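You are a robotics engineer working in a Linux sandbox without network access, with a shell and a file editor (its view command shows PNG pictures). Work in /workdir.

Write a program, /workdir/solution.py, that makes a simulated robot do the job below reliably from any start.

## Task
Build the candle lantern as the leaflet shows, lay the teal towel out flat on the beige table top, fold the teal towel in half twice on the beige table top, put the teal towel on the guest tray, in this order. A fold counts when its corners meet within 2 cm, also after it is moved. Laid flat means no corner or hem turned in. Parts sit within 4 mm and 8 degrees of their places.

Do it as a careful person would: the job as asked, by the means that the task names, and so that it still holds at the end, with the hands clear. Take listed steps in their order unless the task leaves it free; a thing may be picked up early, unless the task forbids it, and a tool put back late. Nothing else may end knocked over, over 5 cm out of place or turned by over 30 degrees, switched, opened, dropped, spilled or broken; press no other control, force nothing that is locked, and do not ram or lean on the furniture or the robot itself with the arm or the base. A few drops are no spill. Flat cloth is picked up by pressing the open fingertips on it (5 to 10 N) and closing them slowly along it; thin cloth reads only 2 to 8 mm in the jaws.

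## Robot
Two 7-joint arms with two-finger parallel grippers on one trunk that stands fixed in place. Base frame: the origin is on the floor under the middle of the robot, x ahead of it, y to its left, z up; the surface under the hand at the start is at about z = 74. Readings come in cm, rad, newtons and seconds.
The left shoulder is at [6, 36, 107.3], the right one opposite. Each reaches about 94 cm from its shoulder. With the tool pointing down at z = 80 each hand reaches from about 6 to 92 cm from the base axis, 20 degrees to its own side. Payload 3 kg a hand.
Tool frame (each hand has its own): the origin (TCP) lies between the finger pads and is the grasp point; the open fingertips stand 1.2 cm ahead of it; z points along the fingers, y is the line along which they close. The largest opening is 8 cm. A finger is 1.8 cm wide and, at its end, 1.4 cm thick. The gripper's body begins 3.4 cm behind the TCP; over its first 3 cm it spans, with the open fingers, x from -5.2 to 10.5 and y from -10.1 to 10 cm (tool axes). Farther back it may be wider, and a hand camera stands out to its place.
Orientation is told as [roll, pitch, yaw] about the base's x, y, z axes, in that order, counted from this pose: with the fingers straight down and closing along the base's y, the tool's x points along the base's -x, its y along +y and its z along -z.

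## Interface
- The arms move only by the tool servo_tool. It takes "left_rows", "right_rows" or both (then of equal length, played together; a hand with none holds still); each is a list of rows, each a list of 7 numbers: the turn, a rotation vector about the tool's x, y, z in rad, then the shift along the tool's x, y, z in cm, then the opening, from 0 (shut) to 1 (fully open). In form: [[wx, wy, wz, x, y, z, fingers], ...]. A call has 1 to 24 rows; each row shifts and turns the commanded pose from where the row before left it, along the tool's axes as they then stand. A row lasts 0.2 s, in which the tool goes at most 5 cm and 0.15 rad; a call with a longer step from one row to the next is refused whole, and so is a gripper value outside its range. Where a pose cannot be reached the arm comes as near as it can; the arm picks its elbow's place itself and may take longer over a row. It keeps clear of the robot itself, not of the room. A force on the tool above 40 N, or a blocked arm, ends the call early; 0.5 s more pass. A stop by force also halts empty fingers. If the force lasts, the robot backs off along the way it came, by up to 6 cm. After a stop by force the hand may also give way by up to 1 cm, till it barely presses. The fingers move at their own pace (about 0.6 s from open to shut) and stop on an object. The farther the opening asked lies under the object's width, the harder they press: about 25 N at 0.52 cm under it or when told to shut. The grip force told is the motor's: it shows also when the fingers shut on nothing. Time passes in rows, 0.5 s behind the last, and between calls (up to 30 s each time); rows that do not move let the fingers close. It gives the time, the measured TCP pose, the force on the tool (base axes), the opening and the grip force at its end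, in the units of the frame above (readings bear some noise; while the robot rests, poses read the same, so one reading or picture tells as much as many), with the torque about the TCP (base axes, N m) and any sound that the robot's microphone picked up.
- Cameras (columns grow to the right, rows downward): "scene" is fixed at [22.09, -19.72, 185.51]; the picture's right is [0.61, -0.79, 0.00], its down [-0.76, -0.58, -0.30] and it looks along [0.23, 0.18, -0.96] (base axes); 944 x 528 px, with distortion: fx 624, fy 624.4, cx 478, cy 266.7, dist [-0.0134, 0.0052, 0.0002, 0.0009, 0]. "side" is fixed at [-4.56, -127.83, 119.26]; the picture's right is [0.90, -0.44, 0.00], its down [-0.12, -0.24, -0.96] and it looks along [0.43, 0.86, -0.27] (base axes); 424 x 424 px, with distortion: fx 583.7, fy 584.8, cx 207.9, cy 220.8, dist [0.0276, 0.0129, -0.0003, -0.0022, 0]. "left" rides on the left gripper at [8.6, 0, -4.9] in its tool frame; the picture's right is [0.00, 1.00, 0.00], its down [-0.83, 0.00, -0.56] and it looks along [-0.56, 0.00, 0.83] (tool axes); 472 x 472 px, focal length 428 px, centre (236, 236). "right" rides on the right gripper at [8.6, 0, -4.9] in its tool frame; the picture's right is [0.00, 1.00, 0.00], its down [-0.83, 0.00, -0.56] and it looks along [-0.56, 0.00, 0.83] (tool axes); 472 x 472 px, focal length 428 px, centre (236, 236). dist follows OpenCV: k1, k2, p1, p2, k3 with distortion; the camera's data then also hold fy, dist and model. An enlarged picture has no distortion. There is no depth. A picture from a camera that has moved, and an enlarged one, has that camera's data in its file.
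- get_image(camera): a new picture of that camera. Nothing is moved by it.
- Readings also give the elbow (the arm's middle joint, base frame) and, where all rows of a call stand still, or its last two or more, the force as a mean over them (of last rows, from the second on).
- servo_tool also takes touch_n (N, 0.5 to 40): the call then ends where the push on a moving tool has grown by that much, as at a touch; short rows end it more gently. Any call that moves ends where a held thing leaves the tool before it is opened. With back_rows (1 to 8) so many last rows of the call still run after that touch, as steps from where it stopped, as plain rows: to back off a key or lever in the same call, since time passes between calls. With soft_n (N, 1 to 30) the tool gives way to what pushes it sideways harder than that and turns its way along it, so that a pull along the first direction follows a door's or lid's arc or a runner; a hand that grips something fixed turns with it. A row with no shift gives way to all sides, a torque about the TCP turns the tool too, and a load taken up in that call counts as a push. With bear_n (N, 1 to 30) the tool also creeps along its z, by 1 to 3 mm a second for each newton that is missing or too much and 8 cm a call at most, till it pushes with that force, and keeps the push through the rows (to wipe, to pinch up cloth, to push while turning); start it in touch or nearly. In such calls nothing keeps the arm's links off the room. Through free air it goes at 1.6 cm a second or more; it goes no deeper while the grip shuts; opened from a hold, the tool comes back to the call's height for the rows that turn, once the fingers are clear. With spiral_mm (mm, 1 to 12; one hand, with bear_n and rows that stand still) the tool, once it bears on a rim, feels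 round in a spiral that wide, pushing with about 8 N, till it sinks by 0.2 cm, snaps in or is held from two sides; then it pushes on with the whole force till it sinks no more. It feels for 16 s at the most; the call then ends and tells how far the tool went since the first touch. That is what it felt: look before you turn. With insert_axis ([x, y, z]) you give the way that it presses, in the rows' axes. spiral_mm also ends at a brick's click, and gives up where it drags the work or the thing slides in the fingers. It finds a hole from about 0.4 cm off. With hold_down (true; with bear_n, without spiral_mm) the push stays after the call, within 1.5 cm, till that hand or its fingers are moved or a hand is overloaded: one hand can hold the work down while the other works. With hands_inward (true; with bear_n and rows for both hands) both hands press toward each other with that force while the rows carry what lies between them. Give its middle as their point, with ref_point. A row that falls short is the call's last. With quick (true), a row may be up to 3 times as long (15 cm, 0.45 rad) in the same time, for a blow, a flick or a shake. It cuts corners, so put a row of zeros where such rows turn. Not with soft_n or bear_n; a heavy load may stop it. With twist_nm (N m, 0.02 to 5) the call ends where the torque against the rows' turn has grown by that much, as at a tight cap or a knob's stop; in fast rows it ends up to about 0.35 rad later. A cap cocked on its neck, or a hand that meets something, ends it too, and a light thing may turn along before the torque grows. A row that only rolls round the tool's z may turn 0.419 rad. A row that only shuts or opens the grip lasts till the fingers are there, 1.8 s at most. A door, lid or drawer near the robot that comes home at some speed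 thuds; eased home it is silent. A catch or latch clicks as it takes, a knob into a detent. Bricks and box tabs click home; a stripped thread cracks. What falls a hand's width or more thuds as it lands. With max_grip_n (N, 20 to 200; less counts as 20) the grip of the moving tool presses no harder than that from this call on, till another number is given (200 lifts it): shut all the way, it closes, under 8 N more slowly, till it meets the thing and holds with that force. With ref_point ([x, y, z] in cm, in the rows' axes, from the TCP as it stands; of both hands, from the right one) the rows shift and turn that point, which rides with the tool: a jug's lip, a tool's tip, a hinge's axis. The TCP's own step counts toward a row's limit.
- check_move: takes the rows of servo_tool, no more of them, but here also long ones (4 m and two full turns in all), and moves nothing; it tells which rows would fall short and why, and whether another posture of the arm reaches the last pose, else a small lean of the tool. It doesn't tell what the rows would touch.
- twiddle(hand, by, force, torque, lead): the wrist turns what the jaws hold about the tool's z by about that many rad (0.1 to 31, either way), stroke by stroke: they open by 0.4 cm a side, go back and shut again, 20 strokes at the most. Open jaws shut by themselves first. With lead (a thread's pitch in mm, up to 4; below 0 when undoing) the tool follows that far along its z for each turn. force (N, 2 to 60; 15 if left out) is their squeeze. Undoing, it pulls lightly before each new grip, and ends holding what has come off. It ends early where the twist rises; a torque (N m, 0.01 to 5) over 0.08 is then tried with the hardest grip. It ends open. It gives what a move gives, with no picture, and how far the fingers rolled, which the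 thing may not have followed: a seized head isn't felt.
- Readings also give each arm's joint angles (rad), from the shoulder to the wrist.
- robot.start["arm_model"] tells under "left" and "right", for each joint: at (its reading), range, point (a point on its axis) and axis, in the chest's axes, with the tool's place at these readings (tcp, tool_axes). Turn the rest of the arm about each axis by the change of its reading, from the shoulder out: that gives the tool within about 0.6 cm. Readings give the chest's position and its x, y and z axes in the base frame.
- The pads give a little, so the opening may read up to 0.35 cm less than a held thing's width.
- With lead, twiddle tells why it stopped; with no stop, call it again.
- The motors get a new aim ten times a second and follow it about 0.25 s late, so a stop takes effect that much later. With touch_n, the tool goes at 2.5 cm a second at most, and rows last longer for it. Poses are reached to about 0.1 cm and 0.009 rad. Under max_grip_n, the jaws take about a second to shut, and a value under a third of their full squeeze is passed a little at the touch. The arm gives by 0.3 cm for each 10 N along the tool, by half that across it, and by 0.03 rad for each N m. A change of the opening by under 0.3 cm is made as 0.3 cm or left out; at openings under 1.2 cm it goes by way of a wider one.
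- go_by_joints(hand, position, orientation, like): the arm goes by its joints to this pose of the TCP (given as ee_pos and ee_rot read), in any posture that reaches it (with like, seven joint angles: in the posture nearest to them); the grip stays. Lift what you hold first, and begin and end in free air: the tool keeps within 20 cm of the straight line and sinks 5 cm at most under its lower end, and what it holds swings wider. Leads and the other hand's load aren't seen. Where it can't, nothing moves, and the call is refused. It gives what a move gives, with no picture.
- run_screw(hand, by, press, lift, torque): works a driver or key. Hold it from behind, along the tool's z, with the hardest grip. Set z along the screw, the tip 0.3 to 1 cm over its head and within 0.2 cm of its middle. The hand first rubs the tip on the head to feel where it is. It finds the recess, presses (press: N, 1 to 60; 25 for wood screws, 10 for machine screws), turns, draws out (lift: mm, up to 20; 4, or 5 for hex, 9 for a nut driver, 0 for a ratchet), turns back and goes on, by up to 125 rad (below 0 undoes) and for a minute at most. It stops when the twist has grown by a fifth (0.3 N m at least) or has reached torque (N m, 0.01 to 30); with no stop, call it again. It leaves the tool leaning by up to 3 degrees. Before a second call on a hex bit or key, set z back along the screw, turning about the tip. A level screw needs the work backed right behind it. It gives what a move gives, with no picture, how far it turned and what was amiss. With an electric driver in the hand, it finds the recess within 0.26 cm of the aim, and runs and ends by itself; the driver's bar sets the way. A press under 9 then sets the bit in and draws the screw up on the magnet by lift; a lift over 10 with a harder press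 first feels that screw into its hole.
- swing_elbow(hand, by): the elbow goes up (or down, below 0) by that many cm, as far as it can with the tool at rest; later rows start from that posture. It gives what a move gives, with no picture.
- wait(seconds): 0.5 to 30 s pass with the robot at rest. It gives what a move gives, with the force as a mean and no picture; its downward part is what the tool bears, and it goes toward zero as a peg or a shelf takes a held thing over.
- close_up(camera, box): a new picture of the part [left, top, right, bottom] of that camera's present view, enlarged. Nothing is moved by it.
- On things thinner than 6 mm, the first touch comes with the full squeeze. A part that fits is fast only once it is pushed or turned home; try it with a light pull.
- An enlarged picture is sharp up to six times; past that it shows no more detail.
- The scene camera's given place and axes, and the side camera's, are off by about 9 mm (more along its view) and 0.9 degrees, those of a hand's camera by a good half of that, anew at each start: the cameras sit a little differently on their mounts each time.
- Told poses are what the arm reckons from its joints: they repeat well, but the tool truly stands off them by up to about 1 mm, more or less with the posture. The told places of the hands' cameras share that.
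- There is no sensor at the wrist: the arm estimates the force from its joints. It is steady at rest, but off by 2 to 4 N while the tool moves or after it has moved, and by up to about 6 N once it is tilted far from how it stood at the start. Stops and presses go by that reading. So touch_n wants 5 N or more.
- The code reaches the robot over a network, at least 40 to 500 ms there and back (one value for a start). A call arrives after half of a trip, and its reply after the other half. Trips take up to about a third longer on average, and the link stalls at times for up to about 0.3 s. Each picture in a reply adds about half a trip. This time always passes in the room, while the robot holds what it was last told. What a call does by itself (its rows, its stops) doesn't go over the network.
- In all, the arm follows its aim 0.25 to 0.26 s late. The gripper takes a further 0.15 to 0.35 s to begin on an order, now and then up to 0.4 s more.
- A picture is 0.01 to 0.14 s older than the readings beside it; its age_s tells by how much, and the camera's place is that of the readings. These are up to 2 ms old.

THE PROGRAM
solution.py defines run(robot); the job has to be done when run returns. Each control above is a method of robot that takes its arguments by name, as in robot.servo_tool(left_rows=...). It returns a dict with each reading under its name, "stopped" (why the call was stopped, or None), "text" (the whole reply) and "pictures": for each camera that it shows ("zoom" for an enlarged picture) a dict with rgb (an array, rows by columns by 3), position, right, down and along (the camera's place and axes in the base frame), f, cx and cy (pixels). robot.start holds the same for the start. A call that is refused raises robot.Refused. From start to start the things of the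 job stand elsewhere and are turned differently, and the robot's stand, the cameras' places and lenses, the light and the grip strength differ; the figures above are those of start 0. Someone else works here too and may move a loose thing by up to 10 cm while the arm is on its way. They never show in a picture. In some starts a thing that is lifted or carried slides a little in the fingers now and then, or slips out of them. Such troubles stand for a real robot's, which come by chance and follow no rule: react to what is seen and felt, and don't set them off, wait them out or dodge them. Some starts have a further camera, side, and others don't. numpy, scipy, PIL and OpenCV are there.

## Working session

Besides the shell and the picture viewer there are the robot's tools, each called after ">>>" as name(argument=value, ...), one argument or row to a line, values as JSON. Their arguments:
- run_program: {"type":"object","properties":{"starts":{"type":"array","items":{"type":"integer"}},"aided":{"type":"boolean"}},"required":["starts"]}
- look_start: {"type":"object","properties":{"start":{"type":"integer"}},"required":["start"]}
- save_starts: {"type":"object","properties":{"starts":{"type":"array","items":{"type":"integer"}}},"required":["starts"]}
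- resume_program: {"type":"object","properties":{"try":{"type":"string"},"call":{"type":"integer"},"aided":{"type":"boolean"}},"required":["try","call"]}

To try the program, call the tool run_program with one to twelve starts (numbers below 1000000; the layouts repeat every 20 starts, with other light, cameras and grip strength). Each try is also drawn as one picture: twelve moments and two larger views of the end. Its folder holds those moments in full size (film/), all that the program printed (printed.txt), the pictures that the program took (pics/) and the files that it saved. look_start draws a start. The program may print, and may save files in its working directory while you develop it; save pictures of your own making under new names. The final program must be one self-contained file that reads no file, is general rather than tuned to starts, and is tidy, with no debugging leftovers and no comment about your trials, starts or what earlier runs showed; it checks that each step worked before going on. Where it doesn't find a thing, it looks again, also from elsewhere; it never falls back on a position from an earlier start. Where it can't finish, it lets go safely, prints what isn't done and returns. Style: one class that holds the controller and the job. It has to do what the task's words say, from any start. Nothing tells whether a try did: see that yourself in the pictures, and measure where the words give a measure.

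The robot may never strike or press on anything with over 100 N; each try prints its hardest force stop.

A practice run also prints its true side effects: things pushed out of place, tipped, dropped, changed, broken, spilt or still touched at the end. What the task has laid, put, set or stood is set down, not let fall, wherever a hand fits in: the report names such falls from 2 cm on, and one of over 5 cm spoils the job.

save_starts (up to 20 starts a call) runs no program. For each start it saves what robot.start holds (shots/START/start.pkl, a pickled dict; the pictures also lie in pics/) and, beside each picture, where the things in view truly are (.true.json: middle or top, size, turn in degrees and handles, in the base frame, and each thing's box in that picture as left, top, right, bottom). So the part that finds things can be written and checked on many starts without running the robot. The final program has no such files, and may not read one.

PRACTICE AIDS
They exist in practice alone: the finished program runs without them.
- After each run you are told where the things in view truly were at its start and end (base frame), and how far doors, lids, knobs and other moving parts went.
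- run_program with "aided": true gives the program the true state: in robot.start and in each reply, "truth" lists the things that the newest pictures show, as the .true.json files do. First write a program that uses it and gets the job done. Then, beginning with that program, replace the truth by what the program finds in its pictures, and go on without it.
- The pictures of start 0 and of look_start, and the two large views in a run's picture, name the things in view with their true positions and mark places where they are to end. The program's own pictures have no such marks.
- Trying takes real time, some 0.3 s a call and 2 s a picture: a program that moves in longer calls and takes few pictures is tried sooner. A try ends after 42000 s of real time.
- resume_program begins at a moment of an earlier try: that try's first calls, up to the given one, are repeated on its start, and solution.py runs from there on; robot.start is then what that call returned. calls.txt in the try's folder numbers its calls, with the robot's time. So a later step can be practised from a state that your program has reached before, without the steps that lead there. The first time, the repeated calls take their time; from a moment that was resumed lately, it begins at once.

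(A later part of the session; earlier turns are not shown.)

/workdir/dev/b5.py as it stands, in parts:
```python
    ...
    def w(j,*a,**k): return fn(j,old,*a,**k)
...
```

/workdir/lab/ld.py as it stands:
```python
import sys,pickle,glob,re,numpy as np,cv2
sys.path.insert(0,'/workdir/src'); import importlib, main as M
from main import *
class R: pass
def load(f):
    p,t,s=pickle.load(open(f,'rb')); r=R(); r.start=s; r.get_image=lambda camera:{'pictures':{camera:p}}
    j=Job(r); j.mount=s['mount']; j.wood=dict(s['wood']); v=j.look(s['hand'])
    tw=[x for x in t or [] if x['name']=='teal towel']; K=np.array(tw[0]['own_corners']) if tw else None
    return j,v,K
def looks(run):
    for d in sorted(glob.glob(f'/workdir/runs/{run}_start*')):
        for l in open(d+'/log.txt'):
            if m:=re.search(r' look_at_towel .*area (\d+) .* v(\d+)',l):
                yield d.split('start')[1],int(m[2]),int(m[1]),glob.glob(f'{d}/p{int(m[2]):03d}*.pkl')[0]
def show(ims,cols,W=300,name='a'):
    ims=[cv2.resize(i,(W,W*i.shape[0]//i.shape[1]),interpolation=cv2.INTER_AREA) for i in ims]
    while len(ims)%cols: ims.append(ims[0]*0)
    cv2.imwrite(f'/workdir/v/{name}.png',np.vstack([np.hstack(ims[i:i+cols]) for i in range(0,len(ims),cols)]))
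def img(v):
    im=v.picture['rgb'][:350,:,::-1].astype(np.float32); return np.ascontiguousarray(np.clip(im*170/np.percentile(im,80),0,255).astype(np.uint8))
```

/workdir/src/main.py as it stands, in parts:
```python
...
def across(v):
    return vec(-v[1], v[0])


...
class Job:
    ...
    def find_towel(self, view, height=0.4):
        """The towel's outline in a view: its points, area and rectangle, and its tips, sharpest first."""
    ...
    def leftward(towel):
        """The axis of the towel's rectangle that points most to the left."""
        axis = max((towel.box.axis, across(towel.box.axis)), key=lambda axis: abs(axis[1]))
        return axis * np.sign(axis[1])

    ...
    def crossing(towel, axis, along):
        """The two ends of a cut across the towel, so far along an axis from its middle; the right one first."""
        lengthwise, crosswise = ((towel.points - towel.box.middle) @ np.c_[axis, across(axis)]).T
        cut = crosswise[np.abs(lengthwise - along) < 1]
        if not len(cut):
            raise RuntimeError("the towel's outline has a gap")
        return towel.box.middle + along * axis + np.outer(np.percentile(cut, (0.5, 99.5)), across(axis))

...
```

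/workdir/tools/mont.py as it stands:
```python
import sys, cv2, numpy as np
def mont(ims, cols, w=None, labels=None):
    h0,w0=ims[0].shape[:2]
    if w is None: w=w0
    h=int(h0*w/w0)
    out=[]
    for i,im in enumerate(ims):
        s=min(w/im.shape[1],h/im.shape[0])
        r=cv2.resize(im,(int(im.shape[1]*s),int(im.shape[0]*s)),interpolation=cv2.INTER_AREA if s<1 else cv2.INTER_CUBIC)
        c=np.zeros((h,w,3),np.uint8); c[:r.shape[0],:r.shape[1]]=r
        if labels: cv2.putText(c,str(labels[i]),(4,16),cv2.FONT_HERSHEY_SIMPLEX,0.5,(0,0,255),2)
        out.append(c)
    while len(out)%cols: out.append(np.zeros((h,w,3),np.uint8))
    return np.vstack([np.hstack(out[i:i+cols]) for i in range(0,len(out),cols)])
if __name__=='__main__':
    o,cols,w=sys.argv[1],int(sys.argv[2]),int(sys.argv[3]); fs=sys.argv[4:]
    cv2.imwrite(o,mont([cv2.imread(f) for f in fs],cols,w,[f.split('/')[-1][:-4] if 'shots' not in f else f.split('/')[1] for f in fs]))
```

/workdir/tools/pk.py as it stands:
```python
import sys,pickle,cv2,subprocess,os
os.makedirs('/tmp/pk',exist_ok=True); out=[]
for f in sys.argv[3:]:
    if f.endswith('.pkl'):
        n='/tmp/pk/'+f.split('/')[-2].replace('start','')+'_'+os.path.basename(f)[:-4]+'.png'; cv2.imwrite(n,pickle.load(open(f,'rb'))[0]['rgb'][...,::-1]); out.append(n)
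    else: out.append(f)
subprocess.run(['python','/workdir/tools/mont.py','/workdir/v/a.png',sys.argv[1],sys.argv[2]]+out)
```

```bash
cd /workdir && cat tools/tg5.py | head -40; python3 tools/tg5.py 045 | cut -c1-200 | head -120
```

```text
import sys,glob,json,numpy as np
def D(L): L=np.array(L)[:,:2]; return max(np.linalg.norm(a-b) for a in L for b in L)
def g(v): return ' '.join(f'{x:.1f}' for x in np.ravel(v))
for run in sys.argv[1:]:
  for d in sorted(glob.glob(f'runs/{run}_start*')):
    tug=''
    for l in open(d+'/log.txt'):
        if l.startswith('Setback'): print('   ',l.strip()[:90])
        if not l.startswith('DATA'): continue
        r=json.loads(l[5:]); L=np.array(r['K'])[r['O']]; tag=r['tag']
        if tag=='flat': print(d[-3:],f"t{r['t']:.0f}",' '.join(f'{k}{r[k]}' for k in('end','extra','drift') if k in r),end=''); continue
        if tag=='half':
            u=(L[3]-L[0])[:2]; u/=np.linalg.norm(u); M=np.c_[u,[-u[1],u[0]]]
            print(' n',g((L[1]-L[0])[:2]@M),'f',g((L[2]-L[3])[:2]@M)); continue
        if 'u' in r: u=np.array(r['u']); M=np.c_[u,[-u[1],u[0]]]
        f=lambda L:' | '.join(g(q) for q in (np.array(L)[1:,:2]-np.array(L)[0,:2])@M)+f' z{np.array(L)[3,2]:.1f} D{D(L):.1f}'
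        if tag=='meas': print(f"  {'T' if r['floor'] else ' '} v{r['v']}",f(L),f"s{r['spread']:.1f}",tug); tug=''
        if tag=='tug': tug=f"<- k{r['skim']:.1f} "+' '.join(f'{k[:2]}{r[k]}' for k in('slant','m','drop','pull','press','lift') if k in r)+f" g{r['g']} zl{np.array(r['B'])[3,2]:.1f} L1 {g((L[0]-r['A'][0])[:2]@M)}"
        if tag=='done': print('    DONE',r['t'])
141 t412 end5.16 extra0.1 drift0.0 n 1.8 0.9 f 1.8 -1.0
    Setback: the first fold is askew
141 t704 end5.15 extra0.28 drift0.15 n 1.4 0.9 f 1.4 -1.6
    v63 1.5 1.0 | -0.1 -0.0 | 3.0 1.1 z2.5 D3.3 s3.1 
    v64 1.4 0.9 | -0.0 0.2 | 2.6 0.7 z3.1 D2.6 s2.3 <- k2.1 sl0 m2.6 dr3.7 pu1.5 pr1 li3.0 g0.28 zl5.5 L1 0.3 0.1
    v65 1.4 0.9 | -0.1 0.2 | 2.3 0.9 z3.1 D2.5 s2.4 <- k1.9 sl0 m2.6 dr4.4 pu1.5 pr0 li2.2 g0.28 zl6.2 L1 0.2 0.2
    v66 1.5 0.8 | -0.0 0.1 | 1.7 1.2 z1.8 D2.1 s1.8 <- k2.1 sl0.06 m2.6 dr4.4 pu2.1 pr0 li2.2 g0.39 zl3.6 L1 0.4 0.3
  T v70 1.4 0.9 | -0.6 0.1 | 2.0 1.4 z2.3 D3.0 s2.5 
  T v71 1.5 1.0 | -0.6 0.1 | 1.9 1.5 z2.2 D2.9 s2.3 <- k2.0 sl0.06 m2.6 dr4.4 pu2.1 pr0 li2.2 g0.45 zl4.2 L1 0.1 0.3
  T v72 1.4 1.0 | -0.6 0.1 | 1.9 2.0 z2.4 D3.2 s2.4 <- k2.0 sl0.06 m3.3 dr3.7 pu1.5 pr0 li2.2 g0.42 zl4.3 L1 -0.3 -0.1
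  T v73 1.4 1.0 | -0.5 0.1 | 1.7 2.2 z2.9 D3.0 s2.1 <- k2.0 sl0.06 m2.6 dr3.7 pu1.5 pr0 li2.2 g0.31 zl4.6 L1 -0.1 -0.3
  T v74 1.4 1.0 | -0.5 0.1 | 2.0 2.4 z2.8 D3.4 s2.4 <- k1.9 sl0.06 m3.3 dr4.4 pu2.1 pr0 li2.2 g0.31 zl6.3 L1 -0.2 -0.1
  T v75 1.4 0.9 | -0.5 0.1 | 2.6 2.1 z2.5 D3.6 s3.0 <- k2.1 sl0 m2.6 dr4.4 pu1.5 pr0 li2.2 g0.08 zl2.5 L1 0.5 0.3
    Setback: the towel's corners lie 3.0 cm apart
142 t433 end5.2 extra0.32 drift0.08 n 0.0 0.9 f 0.1 0.6
    v55 0.0 0.9 | -0.4 1.3 | 1.6 0.6 z3.2 D2.1 s2.3 
    v56 -0.1 0.9 | -0.6 1.2 | 1.1 1.1 z3.3 D1.7 s1.8 <- k2.2 sl0 m2.6 dr4.4 pu2.1 pr0 li2.2 g0.39 zl6.4 L1 -0.9 -0.2
    v57 -0.1 0.8 | -0.7 1.1 | 0.9 1.3 z3.1 D1.6 s1.7 <- k2.0 sl0.06 m3.3 dr3.7 pu2.1 pr1 li3.0 g0.37 zl6.6 L1 -1.0 -0.2
  T v61 0.3 0.4 | 0.3 0.7 | 2.3 0.6 z3.7 D2.4 s2.1 
  T v62 0.3 0.4 | 0.3 0.8 | 2.1 0.8 z3.6 D2.2 s1.8 <- k2.1 sl0.06 m3.3 dr4.4 pu1.5 pr0 li3.0 g0.44 zl7.6 L1 0.5 0.2
  T v63 0.3 0.4 | 0.3 0.7 | 1.9 0.8 z3.6 D2.0 s1.6 <- k1.9 sl0 m2.6 dr4.4 pu1.5 pr0 li2.2 g0.44 zl5.9 L1 0.3 0.1
    DONE 635.6
    Setback: stopped in row 7 (right hand): the held thing left the tool; the commanded pose i
    Setback: the towel's hanging end was not found
    Setback: stopped in row 5 (right hand): the held thing left the tool; the commanded pose i
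    Setback: the towel's hanging end was not found
    Setback: stopped in row 4 (left hand): the held thing left the tool; the commanded pose is
143 t382 end5.19 extra0.08 drift0.51 n 0.1 0.8 f 0.1 0.9
    v55 0.1 0.7 | -0.2 1.2 | 2.5 0.5 z3.0 D2.8 s2.9 
    v56 0.1 0.8 | -0.2 1.3 | 3.5 0.8 z3.1 D3.7 s3.8 <- k2.0 sl0 m2.6 dr4.4 pu2.1 pr0 li2.2 g0.0 zl3.1 L1 0.5 0.2
    Setback: the towel's corners lie 3.8 cm apart
143 t892 end5.07 extra0.1 drift0.6 n -0.6 -0.3 f -0.7 0.6
    v80 -0.6 -0.3 | -0.4 0.9 | 2.3 0.4 z3.0 D3.0 s2.5 
    v81 -0.6 -0.2 | -0.4 0.9 | 1.2 0.8 z2.7 D2.1 s2.0 <- k1.9 sl0 m3.3 dr4.4 pu1.5 pr0 li2.2 g0.42 zl4.2 L1 -0.1 -0.1
    v82 -0.6 -0.2 | -0.5 0.9 | 1.1 0.9 z2.7 D2.0 s1.8 <- k2.2 sl0.06 m2.6 dr3.7 pu1.5 pr0 li3.0 g0.0 zl2.7 L1 0.1 0.1
    v83 -0.6 -0.3 | -0.5 0.9 | 1.3 1.0 z3.0 D2.3 s1.8 <- k1.9 sl0 m2.6 dr4.4 pu2.1 pr0 li3.0 g0.31 zl5.4 L1 -0.6 0.2
    v84 -0.6 -0.4 | -0.8 0.8 | 1.0 1.4 z2.4 D2.4 s1.6 <- k2.0 sl0.06 m3.3 dr4.4 pu1.5 pr1 li3.0 g0.43 zl4.0 L1 -1.5 -0.3
  T v88 -0.2 -0.5 | -0.0 0.8 | 1.7 1.2 z2.9 D2.6 s1.6 
  T v89 -0.1 -0.5 | -0.0 0.7 | 1.4 1.3 z3.5 D2.4 s1.8 <- k2.0 sl0 m3.3 dr3.7 pu2.1 pr1 li2.2 g0.3 zl5.9 L1 -0.4 -0.2
  T v90 -0.2 -0.4 | -0.0 0.9 | 0.7 1.1 z2.7 D1.8 s1.0 <- k2.0 sl0 m2.6 dr4.4 pu1.5 pr1 li2.2 g0.31 zl2.6 L1 -0.5 -0.2
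    DONE 1130.9
    Setback: stopped in row 9 (right hand): the held thing left the tool; the commanded pose i
    Setback: the candle is no longer where it was
144 t414 end5.01 extra0.01 drift0.48 n 0.3 1.0 f 1.8 2.6
    v59 0.3 0.9 | 0.7 1.1 | 3.6 0.3 z3.6 D3.6 s3.3 
    v60 0.3 0.9 | 0.2 1.1 | 2.2 0.9 z3.2 D2.3 s5.2 <- k1.9 sl0 m3.3 dr3.7 pu2.1 pr1 li2.2 g0.43 zl3.6 L1 -0.9 -0.4
    Setback: the towel's corners lie 5.2 cm apart
144 t742 end5.16 extra0.04 drift0.35 n 0.1 0.5 f 0.1 0.6
    v73 0.1 0.5 | -0.3 0.9 | 2.4 0.3 z2.9 D2.8 s2.6 
    v74 0.1 0.5 | -0.4 0.8 | 1.8 0.8 z3.3 D2.2 s2.1 <- k1.9 sl0.06 m2.6 dr3.7 pu1.5 pr1 li2.2 g0.29 zl5.3 L1 -0.3 -0.1
    v75 0.1 0.4 | -0.4 0.8 | 1.4 0.8 z3.2 D1.8 s1.8 <- k1.9 sl0.06 m3.3 dr4.4 pu2.1 pr0 li2.2 g0.31 zl6.0 L1 0.0 0.1
  T v79 0.5 0.0 | 0.2 0.5 | 2.1 0.4 z3.8 D2.2 s1.8 
  T v80 -0.0 -0.1 | -0.4 0.4 | 0.8 0.4 z3.7 D1.2 s1.1 <- k1.9 sl0.06 m3.3 dr3.7 pu2.1 pr1 li3.0 g0.36 zl6.9 L1 -0.5 -0.5
  T v81 0.2 0.1 | -0.2 0.5 | 0.9 0.5 z3.8 D1.1 s0.7 <- k2.0 sl0.06 m2.6 dr4.4 pu1.5 pr0 li2.2 g0.38 zl6.8 L1 -0.0 -0.1
    DONE 924.9
145 t393 end5.06 extra0.04 drift0.62 n 0.1 1.0 f 0.0 0.8
    v54 0.0 1.1 | -0.5 1.1 | 1.8 0.1 z3.1 D2.5 s2.5 
    v55 0.1 1.0 | -0.4 1.1 | 1.6 0.1 z3.0 D2.2 s2.5 <- k2.2 sl0 m2.6 dr3.7 pu1.5 pr0 li2.2 g0.24 zl3.9 L1 0.6 0.6
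    v56 0.1 1.0 | -0.4 1.0 | 1.0 0.8 z2.1 D1.4 s1.5 <- k1.9 sl0.06 m3.3 dr4.4 pu2.1 pr0 li3.0 g0.42 zl4.7 L1 -0.6 -0.1
  T v60 -0.1 1.1 | -0.4 1.2 | 1.4 1.1 z2.7 D1.8 s1.8 
  T v61 -0.2 1.0 | -0.3 1.1 | 1.1 1.2 z3.5 D1.6 s1.5 <- k1.9 sl0.06 m2.6 dr4.4 pu2.1 pr0 li2.2 g0.34 zl6.2 L1 0.2 -0.2
  T v62 -0.1 1.0 | -0.2 1.2 | 1.2 1.4 z3.5 D1.8 s1.4 <- k2.1 sl0.06 m2.6 dr4.4 pu1.5 pr0 li2.2 g0.33 zl5.6 L1 0.9 0.1
    DONE 591.2
145 t832 end5.21 extra0.44 drift0.27 n 0.0 0.6 f -0.2 0.4
    v78 0.1 0.6 | -1.1 -0.2 | 0.8 -0.6 z2.3 D1.9 s2.3 
    v79 0.1 0.5 | -1.1 -0.3 | 0.5 -0.1 z2.1 D1.6 s1.7 <- k2.1 sl0 m2.6 dr3.7 pu1.5 pr0 li2.2 g0.22 zl4.3 L1 0.4 0.3
    v80 0.1 0.6 | -1.1 -0.1 | 0.5 0.5 z2.1 D1.7 s1.5 <- k1.9 sl0.06 m2.6 dr4.4 pu2.1 pr0 li3.0 g0.29 zl5.0 L1 0.6 -0.1
  T v84 -0.1 0.4 | -0.9 -0.2 | 0.8 0.3 z2.7 D1.8 s1.7 
  T v85 -0.1 0.4 | -0.8 -0.1 | 1.0 0.5 z2.6 D2.0 s1.6 <- k2.1 sl0 m3.3 dr4.4 pu2.1 pr0 li3.0 g0.34 zl5.3 L1 0.4 -0.1
  T v86 -0.3 0.5 | -0.8 -0.2 | 0.7 0.1 z2.9 D1.6 s1.5 <- k2.0 sl0.06 m2.6 dr4.4 pu1.5 pr1 li2.2 g0.43 zl4.0 L1 -0.3 -0.1
    DONE 1025.6
147 t524 end5.25 extra0.37 drift0.59 n -0.4 0.1 f -0.7 0.2
    v57 -0.4 0.1 | -0.8 1.1 | 1.0 0.7 z2.3 D1.8 s1.9 
    v58 -0.4 0.1 | -0.7 1.0 | 0.2 0.5 z2.3 D1.2 s1.3 <- k2.1 sl0.06 m2.6 dr3.7 pu2.1 pr0 li3.0 g0.18 zl4.9 L1 0.5 0.1
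  T v62 -0.1 -0.0 | -0.2 1.1 | 1.2 0.9 z2.7 D1.6 s1.6 
  T v63 -0.2 -0.0 | -0.3 1.1 | 1.2 0.9 z2.6 D1.7 s1.2 <- k1.9 sl0.06 m3.3 dr4.4 pu2.1 pr0 li2.2 g0.51 zl4.3 L1 -0.7 -0.2
  T v64 -0.2 -0.0 | -0.4 1.0 | 1.6 1.1 z2.8 D2.1 s1.9 <- k2.0 sl0 m3.3 dr3.7 pu2.1 pr0 li3.0 g0.53 zl5.2 L1 -0.6 -0.1
  T v65 -0.2 -0.1 | -0.4 0.9 | 1.0 0.9 z2.7 D1.6 s1.4 <- k1.9 sl0 m3.3 dr4.4 pu1.5 pr0 li3.0 g0.46 zl6.0 L1 -0.2 -0.0
    DONE 742.1
    Setback: stopped in row 7 (right hand): the held thing left the tool; the commanded pose i
    Setback: stopped in row 5 (right hand): the held thing left the tool; the commanded pose i
    Setback: stopped in row 9 (left hand): the held thing left the tool; the commanded pose is
    Setback: the chimney is no longer where it was
    Setback: stopped in row 11 (left hand): the held thing left the tool; the commanded pose i
148 t613 end5.01 extra0.16 drift0.21 n 0.1 1.0 f -0.0 2.1
    v74 0.0 1.0 | -1.0 1.3 | 1.6 -1.1 z3.5 D3.5 s3.4 
    v75 0.0 1.0 | -1.1 1.2 | 0.9 0.8 z2.9 D2.0 s1.9 <- k2.1 sl0.06 m3.3 dr4.4 pu2.1 pr0 li3.0 g0.44 zl7.3 L1 -0.4 0.0
    v76 0.0 1.0 | -1.0 1.2 | 1.3 0.6 z3.5 D2.4 s2.3 <- k1.9 sl0 m2.6 dr4.4 pu2.1 pr0 li3.0 g0.39 zl6.6 L1 0.4 0.6
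    v77 0.0 1.0 | -1.1 1.1 | 0.9 0.8 z3.2 D2.0 s2.0 <- k2.0 sl0.06 m3.3 dr4.4 pu1.5 pr1 li3.0 g0.45 zl5.7 L1 -0.4 0.0
    v78 0.1 1.0 | -1.1 1.0 | 1.0 0.9 z3.4 D2.1 s1.7 <- k2.1 sl0.06 m2.6 dr4.4 pu1.5 pr1 li2.2 g0.37 zl5.2 L1 -0.2 0.1
  T v82 -0.1 1.1 | -0.8 1.2 | 1.5 1.0 z4.0 D2.4 s1.9 
  T v83 -0.2 1.0 | -0.8 1.2 | 1.1 1.0 z4.3 D2.0 s1.5 <- k2.0 sl0.06 m2.6 dr4.4 pu1.5 pr0 li3.0 g0.23 zl6.6 L1 0.8 0.1
  T v84 -0.2 1.0 | -0.8 1.2 | 1.2 1.5 z3.8 D2.1 s1.9 <- k2.0 sl0.06 m3.3 dr4.4 pu2.1 pr1 li2.2 g0.35 zl5.9 L1 -1.3 -0.5
  T v85 -0.2 1.0 | -0.8 1.2 | 0.5 1.0 z4.0 D1.5 s1.0 <- k2.0 sl0.06 m3.3 dr3.7 pu2.1 pr0 li2.2 g0.36 zl6.6 L1 0.3 0.1
    DONE 876.6
148 t1224 end5.01 extra0.4 drift0.19 n -0.1 1.0 f -0.3 0.4
151 t447 end5.18 extra0.17 drift0.42 n 0.3 1.1 f 0.4 1.0
    v54 0.3 1.1 | -1.1 0.8 | 1.8 0.2 z3.0 D3.0 s2.9 
    v55 0.2 1.1 | -1.1 0.9 | 1.4 1.2 z2.8 D2.5 s2.6 <- k1.9 sl0.06 m3.3 dr4.4 pu1.5 pr0 li2.2 g0.44 zl5.8 L1 -0.5 -0.2
    v56 0.2 1.1 | -1.1 0.8 | 1.1 0.8 z2.1 D2.2 s2.2 <- k2.1 sl0 m3.3 dr3.7 pu1.5 pr0 li3.0 g0.44 zl5.0 L1 -0.2 0.0
    v57 0.2 1.1 | -1.1 0.8 | 0.8 1.0 z2.1 D1.9 s1.9 <- k2.0 sl0 m3.3 dr3.7 pu2.1 pr0 li3.0 g0.42 zl4.8 L1 -0.7 -0.1
    v58 0.2 1.1 | -1.2 0.8 | 0.3 1.1 z2.1 D1.5 s1.5 <- k2.1 sl0.06 m2.6 dr3.7 pu2.1 pr0 li2.2 g0.47 zl2.9 L1 -0.2 0.0
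  T v62 0.6 0.8 | -0.7 0.7 | 1.3 0.8 z2.7 D2.0 s1.6 
  T v63 0.6 0.9 | -0.7 0.8 | 1.5 1.1 z2.7 D2.2 s2.2 <- k2.1 sl0 m3.3 dr3.7 pu1.5 pr0 li2.2 g0.31 zl3.2 L1 0.0 -0.4
  T v64 0.5 0.9 | -0.7 0.8 | 1.4 1.4 z2.8 D2.2 s2.2 <- k1.9 sl0 m2.6 dr4.4 pu2.1 pr0 li3.0 g0.0 zl2.8 L1 0.4 0.1
  T v65 0.6 0.8 | -0.7 0.7 | 1.5 1.2 z2.9 D2.2 s2.1 <- k2.0 sl0 m2.6 dr4.4 pu2.1 pr0 li2.2 g0.0 zl2.9 L1 0.0 0.1
  T v66 0.7 0.9 | -0.7 0.9 | 0.6 1.1 z3.4 D1.4 s1.3 <- k2.0 sl0.06 m2.6 dr3.7 pu2.1 pr0 li2.2 g0.26 zl4.7 L1 0.5 0.0
    DONE 735.5
    Setback: the cup is no longer where it was
    Setback: the chimney has slid in the fingers
153 t649 end5.13 extra0.37 drift0.67 n -0.4 0.7 f -0.5 0.5
    v74 -0.4 0.7 | -0.9 1.5 | 1.1 0.9 z2.1 D2.1 s2.1 
    v75 -0.3 0.7 | -0.8 1.5 | 0.7 1.3 z2.2 D1.7 s1.4 <- k2.0 sl0 m2.6 dr4.4 pu2.1 pr0 li2.2 g0.38 zl4.4 L1 0.0 0.0
  T v79 -0.5 0.4 | -0.5 1.2 | 1.1 0.9 z2.8 D1.7 s1.7 
  T v80 -0.5 0.3 | -0.5 1.1 | 0.9 0.5 z2.7 D1.5 s1.8 <- k2.1 sl0 m2.6 dr3.7 pu2.1 pr0 li2.2 g0.35 zl4.1 L1 -0.3 -0.3
  T v81 -0.5 0.3 | -0.5 1.1 | 1.2 1.1 z2.6 D1.9 s1.3 <- k2.1 sl0 m3.3 dr4.4 pu2.1 pr0 li2.2 g0.42 zl4.7 L1 -0.3 0.0
    DONE 832.4
    Setback: the candle is no longer where it was
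    Setback: stopped in row 6 (right hand): the held thing left the tool; the commanded pose i
154 t587 end5.02 extra0.01 drift0.25 n 0.1 0.3 f -0.2 0.4
```

```bash
cd /workdir && python3 tools/tg5.py 045 | cut -c1-200 | sed -n 120,170p; ls runs/045_start144/p05[89]* runs/045_start144/p060*; python3 tools/pk.py 3 460 runs/045_start144/p059* runs/045_start144/p060* runs/045_start143/p088*; cat lab/c5.py | head -40
```

```text
154 t587 end5.02 extra0.01 drift0.25 n 0.1 0.3 f -0.2 0.4
    v70 0.0 0.2 | -1.2 -0.3 | 1.6 -0.6 z3.1 D2.8 s2.8 
    v71 0.1 0.3 | -1.1 -0.2 | 1.1 -1.0 z2.2 D2.3 s2.7 <- k2.1 sl0 m2.6 dr4.4 pu1.5 pr0 li2.2 g0.22 zl2.1 L1 0.1 0.1
    v72 0.0 0.4 | -1.2 -0.2 | 0.5 0.5 z2.3 D1.8 s1.8 <- k2.1 sl0 m3.3 dr3.7 pu1.5 pr0 li3.0 g0.41 zl4.8 L1 -0.3 -0.2
    v73 0.0 0.3 | -1.2 -0.3 | 0.4 -0.0 z2.7 D1.6 s1.6 <- k2.1 sl0 m3.3 dr3.7 pu1.5 pr0 li3.0 g0.41 zl5.3 L1 -0.1 0.1
  T v77 -0.1 0.3 | -1.3 -0.2 | 0.8 0.4 z3.0 D2.2 s2.1 
  T v78 -0.1 0.3 | -1.3 -0.1 | 0.0 0.4 z3.6 D1.4 s1.0 <- k1.9 sl0 m2.6 dr3.7 pu2.1 pr0 li3.0 g0.26 zl6.0 L1 0.6 0.1
    DONE 801.1
154 t1067 end5.24 extra0.45 drift0.5 n -0.3 1.1 f -0.1 0.8
    v95 -0.2 1.0 | -0.8 1.0 | 1.1 0.2 z2.4 D2.1 s2.4 
    v96 -0.1 0.9 | -0.8 1.0 | 1.2 -0.1 z2.3 D2.2 s2.2 <- k2.0 sl0.06 m2.6 dr4.4 pu2.1 pr0 li2.2 g0.0 zl2.3 L1 1.3 0.2
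    v97 0.0 1.0 | -0.6 1.0 | 0.9 0.5 z2.4 D1.6 s1.6 <- k2.2 sl0 m2.6 dr3.7 pu2.1 pr0 li2.2 g0.37 zl4.4 L1 0.4 0.2
  T v101 -0.2 0.8 | -0.7 0.8 | 1.3 0.6 z2.8 D2.0 s2.1 
  T v102 -0.3 0.6 | 1.6 0.1 | 2.4 0.7 z3.7 D2.7 s2.4 <- k2.0 sl0 m3.3 dr3.7 pu1.5 pr1 li2.2 g0.85 zl3.9 L1 -0.3 0.0
  T v103 -0.2 0.6 | 1.5 0.7 | 3.0 0.8 z4.9 D3.2 s3.2 <- k2.0 sl0.06 m3.3 dr3.7 pu1.5 pr0 li3.0 g0.7 zl8.9 L1 -0.2 0.1
  T v104 -0.2 0.6 | 1.2 0.8 | 3.0 0.8 z5.0 D3.2 s3.4 <- k1.9 sl0 m2.6 dr3.7 pu1.5 pr0 li2.2 g0.7 zl7.9 L1 -0.2 0.0
    Setback: the candle is no longer where it was
156 t629 end5.1 extra0.34 drift0.5 n 0.0 0.7 f 0.2 0.1
    v69 0.5 0.9 | -1.5 1.1 | 0.8 0.9 z2.2 D2.3 s2.4 
    v70 0.5 0.9 | -1.5 1.1 | 0.6 1.0 z2.2 D2.1 s2.2 <- k2.1 sl0 m2.6 dr3.7 pu1.5 pr0 li2.2 g0.29 zl4.6 L1 -0.2 -0.2
    v71 0.6 0.7 | -1.4 1.0 | 0.2 0.9 z2.4 D2.0 s1.3 <- k1.9 sl0 m2.6 dr3.7 pu1.5 pr1 li2.2 g0.45 zl4.0 L1 0.1 0.2
  T v75 0.7 0.6 | -1.2 0.9 | 0.9 1.1 z2.8 D2.1 s2.0 
  T v76 0.6 0.8 | -0.1 1.0 | 1.8 1.5 z3.3 D2.4 s1.7 <- k1.9 sl0.06 m3.3 dr4.4 pu1.5 pr0 li2.2 g0.84 zl4.6 L1 -0.6 -0.2
  T v77 0.6 0.7 | -0.7 1.0 | 1.2 1.1 z2.5 D1.9 s1.6 <- k2.1 sl0 m2.6 dr4.4 pu2.1 pr0 li3.0 g0.35 zl5.8 L1 0.9 0.5
    DONE 830.1
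    Setback: stopped in row 9 (right hand): the force on the tool passed its limit at 40 N (th
    Setback: the towel's hanging end was not found
156 t1084 end5.08 extra0.09 drift0.12 n 0.4 0.6 f -0.3 0.5
    v97 0.1 0.6 | -1.2 0.0 | 0.3 -0.7 z2.2 D1.7 s2.3 
    v98 0.1 0.7 | -1.3 0.1 | -0.2 -0.3 z2.2 D1.5 s1.5 <- k2.0 sl0.06 m2.6 dr4.4 pu2.1 pr0 li3.0 g0.29 zl4.0 L1 0.2 0.6
  T v102 0.3 0.6 | -1.5 -0.2 | -0.0 -0.2 z2.8 D1.9 s1.8 
  T v103 0.3 0.6 | -1.5 -0.2 | -0.4 0.3 z2.6 D1.9 s1.1 <- k2.0 sl0.06 m2.6 dr4.4 pu1.5 pr1 li3.0 g0.29 zl6.4 L1 -0.4 -0.1
  T v104 0.3 0.6 | -1.5 -0.3 | -0.4 0.1 z3.0 D2.0 s1.4 <- k2.1 sl0.06 m2.6 dr3.7 pu2.1 pr0 li2.2 g0.29 zl6.8 L1 -0.2 0.0
    DONE 1254.7
159 t411 end5.03 extra0.16 drift0.03 n -0.3 0.6 f -0.7 0.4
    Setback: stopped in row 1 (left hand): the arm was blocked (forearm on something outside);
159 t713 end5.2 extra0.32 drift0.52 n 0.2 0.5 f -0.2 0.4
    Setback: stopped in row 2 (left hand): the arm was blocked; the commanded pose is now the 
    Setback: stopped in row 14 (right hand): the held thing left the tool; the commanded pose 
159 t1078 end5.03 extra0.24 drift0.02 n -1.7 2.7 f -0.3 0.3
    Setback: stopped in row 1 (left hand): the arm was blocked; the commanded pose is now the 
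runs/045_start144/p058_look_at_towel_r.pkl
runs/045_start144/p059_square_up_r.pkl
runs/045_start144/p060_square_up_r.pkl
from ld import *
np.set_printoptions(precision=2,suppress=True,floatmode='fixed',sign=' ')
for d in sorted(glob.glob('/workdir/runs/04[12]_start*'))[int(sys.argv[1])::2]:
    L=open(d+'/log.txt').read()
    fs=sorted(glob.glob(d+'/p0*part_views*.pkl'))[:4]
    m=re.search(r'find_tray  -> v1 \(middle=\[(\S+) (\S+)\].*axis=\[(\S+) (\S+)\].*T\[(\S+), (\S+),',L)
    mid=np.array(m.groups()[:2],float); ax=np.array(m.groups()[2:4],float)
    j,v,_=load(fs[0]); j.pocket=above(mid+13.5*ax,1.55); vs=[load(f)[1] for f in fs]
    j.near,j.wall=map(float,re.findall(r'near (\S+) wall (\S+)',L)[1]); g=re.search(r'foot=\[(\S+) (\S+)\] back=\[(\S+) (\S+)\]',L).groups(); j.leaflet=Record(foot=np.array(g[:2],float),back=np.array(g[2:],float))
    T=np.array(re.findall(r'T\[(\S+), (\S+),',[l for l in L.split('\n') if 'find_parts' in l][0]),float)
    c=re.search(r'calibrate left -> True \[(.*)\]',L)
    if not c or len(T)<3: continue
    j.mount['left']=np.array(c[1].split(),float); out=d[-2:]
    def col(p,n):
        o=[]
        for v in vs:
            u,w=j.pixels(v,above(p,PARTS[n].height*.7)).astype(int)
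            if 5<u<466 and 5<w<345: o.append(v.tint[w-4:w+5,u-4:u+5].mean((0,1)))
        return np.mean(o,0) if o else 0,len(o)
    for n,t in zip(PARTS,T):
        j.places={k+'x':above(t,0) for k,t in zip(PARTS,T)}; j.dbg=[]
        import main; src=j.find_parts([n],vs)
        out+=f' | T{col(t,n)[0]}{col(t,n)[1]}'+(f' FP{j.dbg[0]} {(src[n][:2]-(j.near,j.wall)).round().astype(int)}{col(src[n],n)[0]}{col(src[n],n)[1]}' if src else '')
    print(out,flush=True)
```

View /workdir/v/a.png

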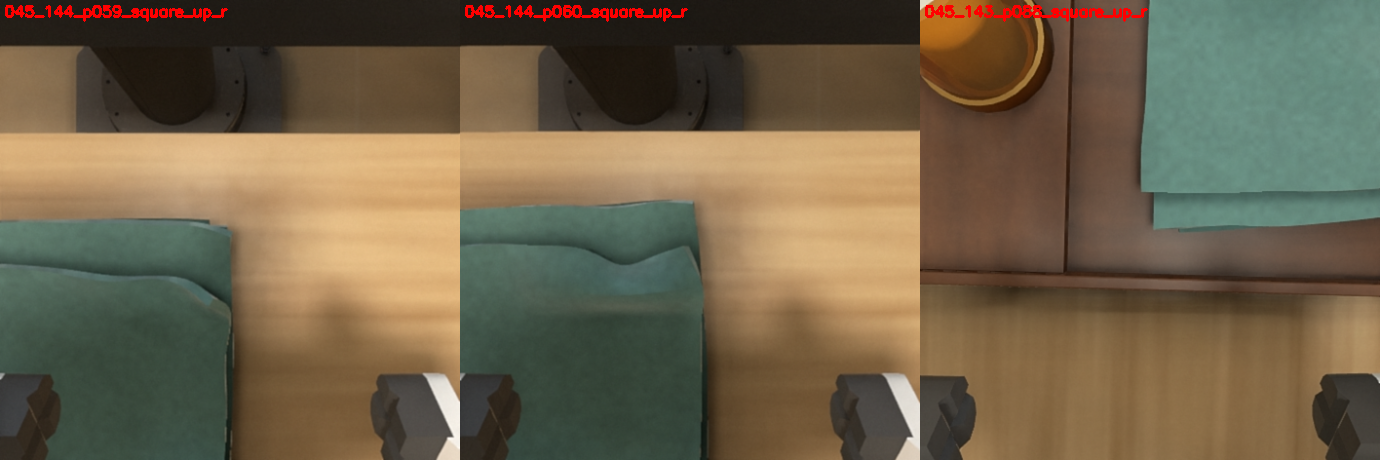

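```bash
cd /workdir/lab && cat ld.py && cat > k8.py <<'E'
from ld import *
import json
for d in sorted(glob.glob('/workdir/runs/04[45]_start*')):
    for l in open(d+'/log.txt'):
        if l.startswith('DATA') and '"half"' in l:
            r=json.loads(l[5:]); L=np.array(r['K'])[r['O']]
            f=glob.glob(d+f"/p{r['v']:03d}_look_at*")
            if not f: continue
            j,v,_=load(f[0]); t=j.find_towel(v)
            u=(L[3]-L[0])[:2]; u/=np.linalg.norm(u); M=np.c_[u,[-u[1],u[0]]]
            try: w=[math.dist(*j.crossing(t,j.leftward(t),a)) for a in (-8,8)]
            except RuntimeError: w=[0,0]
            print(d[-3:],'n',((L[1]-L[0])[:2]@M).round(1),'f',((L[2]-L[3])[:2]@M).round(1),f'box {t.box.length:.1f}x{t.box.width:.1f} cut {w[0]:.2f} {w[1]:.2f}', 'len',[round(math.dist(*j.crossing(t,across(j.leftward(t)),a)),1) for a in (11,-11)])
E
python3 k8.py
```

```text
import sys,pickle,glob,re,numpy as np,cv2
sys.path.insert(0,'/workdir/src'); import importlib, main as M
from main import *
class R: pass
def load(f):
    p,t,s=pickle.load(open(f,'rb')); r=R(); r.start=s; r.get_image=lambda camera:{'pictures':{camera:p}}
    j=Job(r); j.mount=s['mount']; j.wood=dict(s['wood']); v=j.look(s['hand'])
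    tw=[x for x in t or [] if x['name']=='teal towel']; K=np.array(tw[0]['own_corners']) if tw else None
    return j,v,K
def looks(run):
    for d in sorted(glob.glob(f'/workdir/runs/{run}_start*')):
        for l in open(d+'/log.txt'):
            if m:=re.search(r' look_at_towel .*area (\d+) .* v(\d+)',l):
                yield d.split('start')[1],int(m[2]),int(m[1]),glob.glob(f'{d}/p{int(m[2]):03d}*.pkl')[0]
def show(ims,cols,W=300,name='a'):
    ims=[cv2.resize(i,(W,W*i.shape[0]//i.shape[1]),interpolation=cv2.INTER_AREA) for i in ims]
    while len(ims)%cols: ims.append(ims[0]*0)
    cv2.imwrite(f'/workdir/v/{name}.png',np.vstack([np.hstack(ims[i:i+cols]) for i in range(0,len(ims),cols)]))
def img(v):
    im=v.picture['rgb'][:350,:,::-1].astype(np.float32); return np.ascontiguousarray(np.clip(im*170/np.percentile(im,80),0,255).astype(np.uint8))
120 n [-1.4 -1.9] f [-1.7  1.3] box 31.2x23.0 cut 29.00 30.52 len [22.1, 22.5]
123 n [-1.2  0.7] f [-1.6  1.9] box 31.2x23.0 cut 29.51 30.60 len [22.4, 22.4]
128 n [-0.2  0.4] f [0.1 0.7] box 30.3x23.0 cut 29.19 29.79 len [22.4, 22.6]
129 n [-0.8 -0.4] f [-0.6  1. ] box 30.4x22.8 cut 29.20 30.00 len [22.1, 22.4]
131 n [-4.2 -0.8] f [-4.4  5.4] box 33.2x24.4 cut 29.60 29.20 len [22.6, 24.0]
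133 n [-0.3  0.3] f [-0.3  1. ] box 30.6x23.2 cut 29.20 29.89 len [22.6, 22.4]
134 n [-2.7 -4.2] f [-3.3  0.8] box 32.8x24.1 cut 29.39 31.99 len [23.6, 22.6]
138 n [-0.7 -0.7] f [-0.7  0.9] box 30.4x23.1 cut 29.19 30.00 len [22.2, 22.6]
141 n [1.8 0.9] f [ 1.8 -1. ] box 31.4x22.6 cut 29.60 31.20 len [21.8, 21.8]
141 n [1.4 0.9] f [ 1.4 -1.6] box 31.3x22.6 cut 29.41 30.80 len [20.0, 22.2]
142 n [0.  0.9] f [0.1 0.6] box 30.0x23.0 cut 29.00 29.80 len [21.8, 21.8]
143 n [0.1 0.8] f [0.1 0.9] box 30.2x23.0 cut 29.00 30.00 len [21.7, 22.4]
143 n [-0.6 -0.3] f [-0.7  0.6] box 30.4x23.2 cut 29.59 29.99 len [22.2, 22.6]
144 n [0.3 1. ] f [1.8 2.6] box 30.4x22.9 cut 29.59 29.97 len [21.0, 21.8]
144 n [0.1 0.5] f [0.1 0.6] box 30.3x23.1 cut 29.00 29.78 len [22.4, 22.4]
145 n [0.1 1. ] f [0.  0.8] box 30.7x23.3 cut 29.19 29.60 len [22.6, 22.4]
145 n [0.  0.6] f [-0.2  0.4] box 30.2x23.1 cut 28.81 29.60 len [22.4, 22.4]
147 n [-0.4  0.1] f [-0.7  0.2] box 30.4x23.0 cut 29.20 30.20 len [22.2, 22.4]
148 n [0.1 1. ] f [-0.   2.1] box 30.4x22.6 cut 29.60 29.80 len [21.2, 22.2]
148 n [-0.1  1. ] f [-0.3  0.4] box 44.8x30.0 cut 29.00 28.80 len [42.8, 44.0]
151 n [0.3 1.1] f [0.4 1. ] box 30.6x23.0 cut 29.07 29.97 len [22.2, 22.2]
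153 n [-0.4  0.7] f [-0.5  0.5] box 31.0x22.8 cut 29.20 29.80 len [20.8, 21.6]
154 n [0.1 0.3] f [-0.2  0.4] box 30.2x23.2 cut 29.40 29.60 len [22.6, 22.6]
154 n [-0.3  1.1] f [-0.1  0.8] box 30.8x23.0 cut 29.20 29.80 len [20.4, 22.6]
156 n [0.  0.7] f [0.2 0.1] box 30.2x23.1 cut 29.19 29.79 len [22.4, 22.4]
156 n [0.4 0.6] f [-0.3  0.5] box 30.8x22.6 cut 29.20 29.60 len [21.4, 21.6]
159 n [-0.3  0.6] f [-0.7  0.4] box 30.4x23.3 cut 28.81 29.61 len [22.6, 22.4]
159 n [0.2 0.5] f [-0.2  0.4] box 30.2x23.1 cut 29.20 29.79 len [22.6, 22.5]
159 n [-1.7  2.7] f [-0.3  0.3] box 30.4x23.1 cut 29.39 29.99 len [20.4, 22.4]
```

```bash
cd /workdir && python3 tools/f1.py 045 | cut -c1-220
```

```text
045 41 v50 ps0.01 n0.49 f0.27 | n[1.8 0.9] f[ 1.8 -1.0] | off R0.0 L0.1 in R3.4 L2.0 g['0.62', '0.45'] dx2.6 | botN[-3.5 20.0] topN[-1.7 20.9] botF[ 3.0 19.9] topF[ 4.8 18.9] 
045 41 v61 ps-0.02 n0.50 f0.28 | n[1.4 0.9] f[ 1.4 -1.6] | off R-0.1 L0.1 in R3.7 L2.1 g['0.45', '0.42'] dx2.5 | botN[-3.3 19.5] topN[-1.9 20.4] botF[ 3.3 19.9] topF[ 4.7 18.3] 
045 42 v53 ps-0.02 n0.33 f0.35 | n[0.0 0.9] f[0.1 0.6] | off R0.1 L-0.1 in R3.3 L2.8 g['0.44', '0.46'] dx2.3 | botN[-3.3 19.6] topN[-3.3 20.5] botF[ 3.3 19.9] topF[ 3.4 20.5] 
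045 43 v53 ps0.01 n0.33 f0.23 | n[0.1 0.8] f[0.1 0.9] | off R0.0 L0.1 in R3.4 L2.7 g['0.56', '0.41'] dx-1.8 | botN[-3.2 19.8] topN[-3.1 20.6] botF[ 3.4 19.9] topF[ 3.5 20.8] 
045 43 v78 ps-0.07 n0.40 f0.38 | n[-0.6 -0.3] f[-0.7  0.6] | off R0.3 L0.1 in R3.2 L2.8 g['0.42', '0.42'] dx-1.3 | botN[-2.5 20.3] topN[-3.1 20.0] botF[ 4.0 19.7] topF[ 3.3 20.3] 
045 44 v57 ps-0.03 n0.29 f0.39 | n[0.3 1.0] f[1.9 2.5] | off R-0.2 L-0.1 in R3.4 L2.7 g['0.55', '0.53'] dx2.2 | botN[-3.6 19.6] topN[-3.3 20.6] botF[ 1.2 18.3] topF[ 3.1 20.8] 
045 44 v71 ps-0.07 n0.39 f0.29 | n[0.1 0.5] f[0.1 0.6] | off R-0.0 L-0.1 in R3.4 L2.7 g['0.55', '0.43'] dx2.2 | botN[-3.5 19.8] topN[-3.4 20.3] botF[ 3.2 20.3] topF[ 3.3 20.9] 
045 45 v52 ps-0.04 n0.32 f0.36 | n[0.1 1.0] f[0.0 0.8] | off R-0.2 L-0.0 in R3.4 L2.4 g['0.42', '0.43'] dx1.8 | botN[-3.4 19.2] topN[-3.3 20.2] botF[ 3.4 19.8] topF[ 3.4 20.6] 
045 45 v76 ps-0.04 n0.32 f0.39 | n[0.0 0.6] f[-0.2  0.4] | off R-0.3 L0.0 in R3.2 L2.3 g['0.44', '0.43'] dx1.8 | botN[-3.0 19.2] topN[-3.0 19.8] botF[ 3.8 19.9] topF[ 3.6 20.3] 
045 47 v55 ps-0.06 n0.40 f0.24 | n[-0.4  0.1] f[-0.7  0.2] | off R0.0 L0.2 in R2.9 L3.0 g['0.44', '0.44'] dx2.8 | botN[-2.7 19.8] topN[-3.1 19.9] botF[ 4.2 19.9] topF[ 3.5 20.1] 
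045 48 v72 ps-0.03 n0.31 f0.23 | n[0.1 1.0] f[0.0 2.1] | off R0.0 L-0.1 in R3.5 L2.6 g['0.42', '0.42'] dx1.5 | botN[-3.3 19.3] topN[-3.2 20.3] botF[ 3.4 18.7] topF[ 3.4 20.8] 
045 48 v103 ps-0.02 n0.34 f0.30 | n[-0.1  1.0] f[-0.3  0.4] | off R0.2 L0.2 in R3.4 L2.1 g['0.42', '0.43'] dx0.8 | botN[-3.0 19.4] topN[-3.1 20.4] botF[ 3.6 19.8] topF[ 3.3 20.2] 
045 51 v52 ps-0.02 n0.29 f0.36 | n[0.3 1.1] f[0.4 1.0] | off R-0.2 L-0.2 in R3.2 L2.6 g['0.44', '0.57'] dx2.4 | botN[-2.8 19.8] topN[-2.5 20.9] botF[ 3.7 19.2] topF[ 4.1 20.2] 
045 53 v72 ps0.01 n0.44 f0.22 | n[-0.4  0.7] f[-0.5  0.5] | off R-0.1 L0.2 in R3.2 L2.5 g['0.42', '0.42'] dx-0.5 | botN[-2.4 19.7] topN[-2.8 20.4] botF[ 4.3 19.8] topF[ 3.8 20.3] 
045 54 v68 ps-0.02 n0.50 f0.33 | n[0.1 0.3] f[-0.2  0.4] | off R-0.2 L-0.3 in R3.4 L2.6 g['0.52', '0.52'] dx-1.9 | botN[-2.8 20.4] topN[-2.7 20.7] botF[ 4.0 19.9] topF[ 3.8 20.3] 
045 54 v93 ps-0.04 n0.38 f0.38 | n[-0.3  1.1] f[-0.1  0.8] | off R-0.6 L-0.4 in R3.2 L2.7 g['0.55', '0.41'] dx-1.8 | botN[-3.0 19.3] topN[-3.3 20.4] botF[ 3.6 20.1] topF[ 3.5 20.9] 
045 56 v67 ps-0.05 n0.35 f0.35 | n[0.0 0.7] f[0.2 0.1] | off R-0.4 L0.0 in R3.1 L2.4 g['0.45', '0.45'] dx1.6 | botN[-2.9 19.4] topN[-2.9 20.1] botF[ 3.5 20.1] topF[ 3.7 20.2] 
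045 56 v95 ps-0.00 n0.46 f0.40 | n[0.4 0.6] f[-0.3  0.5] | off R-0.3 L0.1 in R3.1 L2.9 g['0.42', '0.41'] dx2.6 | botN[-3.0 19.7] topN[-2.6 20.3] botF[ 3.6 19.3] topF[ 3.3 19.8] 
045 59 v53 ps-0.05 n0.40 f0.39 | n[-0.3  0.6] f[-0.7  0.4] | off R0.4 L0.2 in R3.5 L2.2 g['0.44', '0.44'] dx1.1 | botN[-2.9 19.9] topN[-3.2 20.5] botF[ 3.5 19.7] topF[ 2.8 20.1] 
045 59 v64 ps-0.07 n0.33 f0.36 | n[0.2 0.5] f[-0.2  0.4] | off R0.1 L-0.1 in R3.7 L2.1 g['0.48', '0.51'] dx1.0 | botN[-3.3 20.0] topN[-3.1 20.5] botF[ 3.3 20.0] topF[ 3.1 20.4] 
045 59 v79 ps-0.00 n0.33 f0.27 | n[-1.9  2.6] f[-0.3  0.3] | off R-0.2 L0.0 in R3.4 L2.2 g['0.44', '0.44'] dx1.2 | botN[-1.4 17.8] topN[-3.3 20.4] botF[ 3.5 19.8] topF[ 3.2 20.1] 
```

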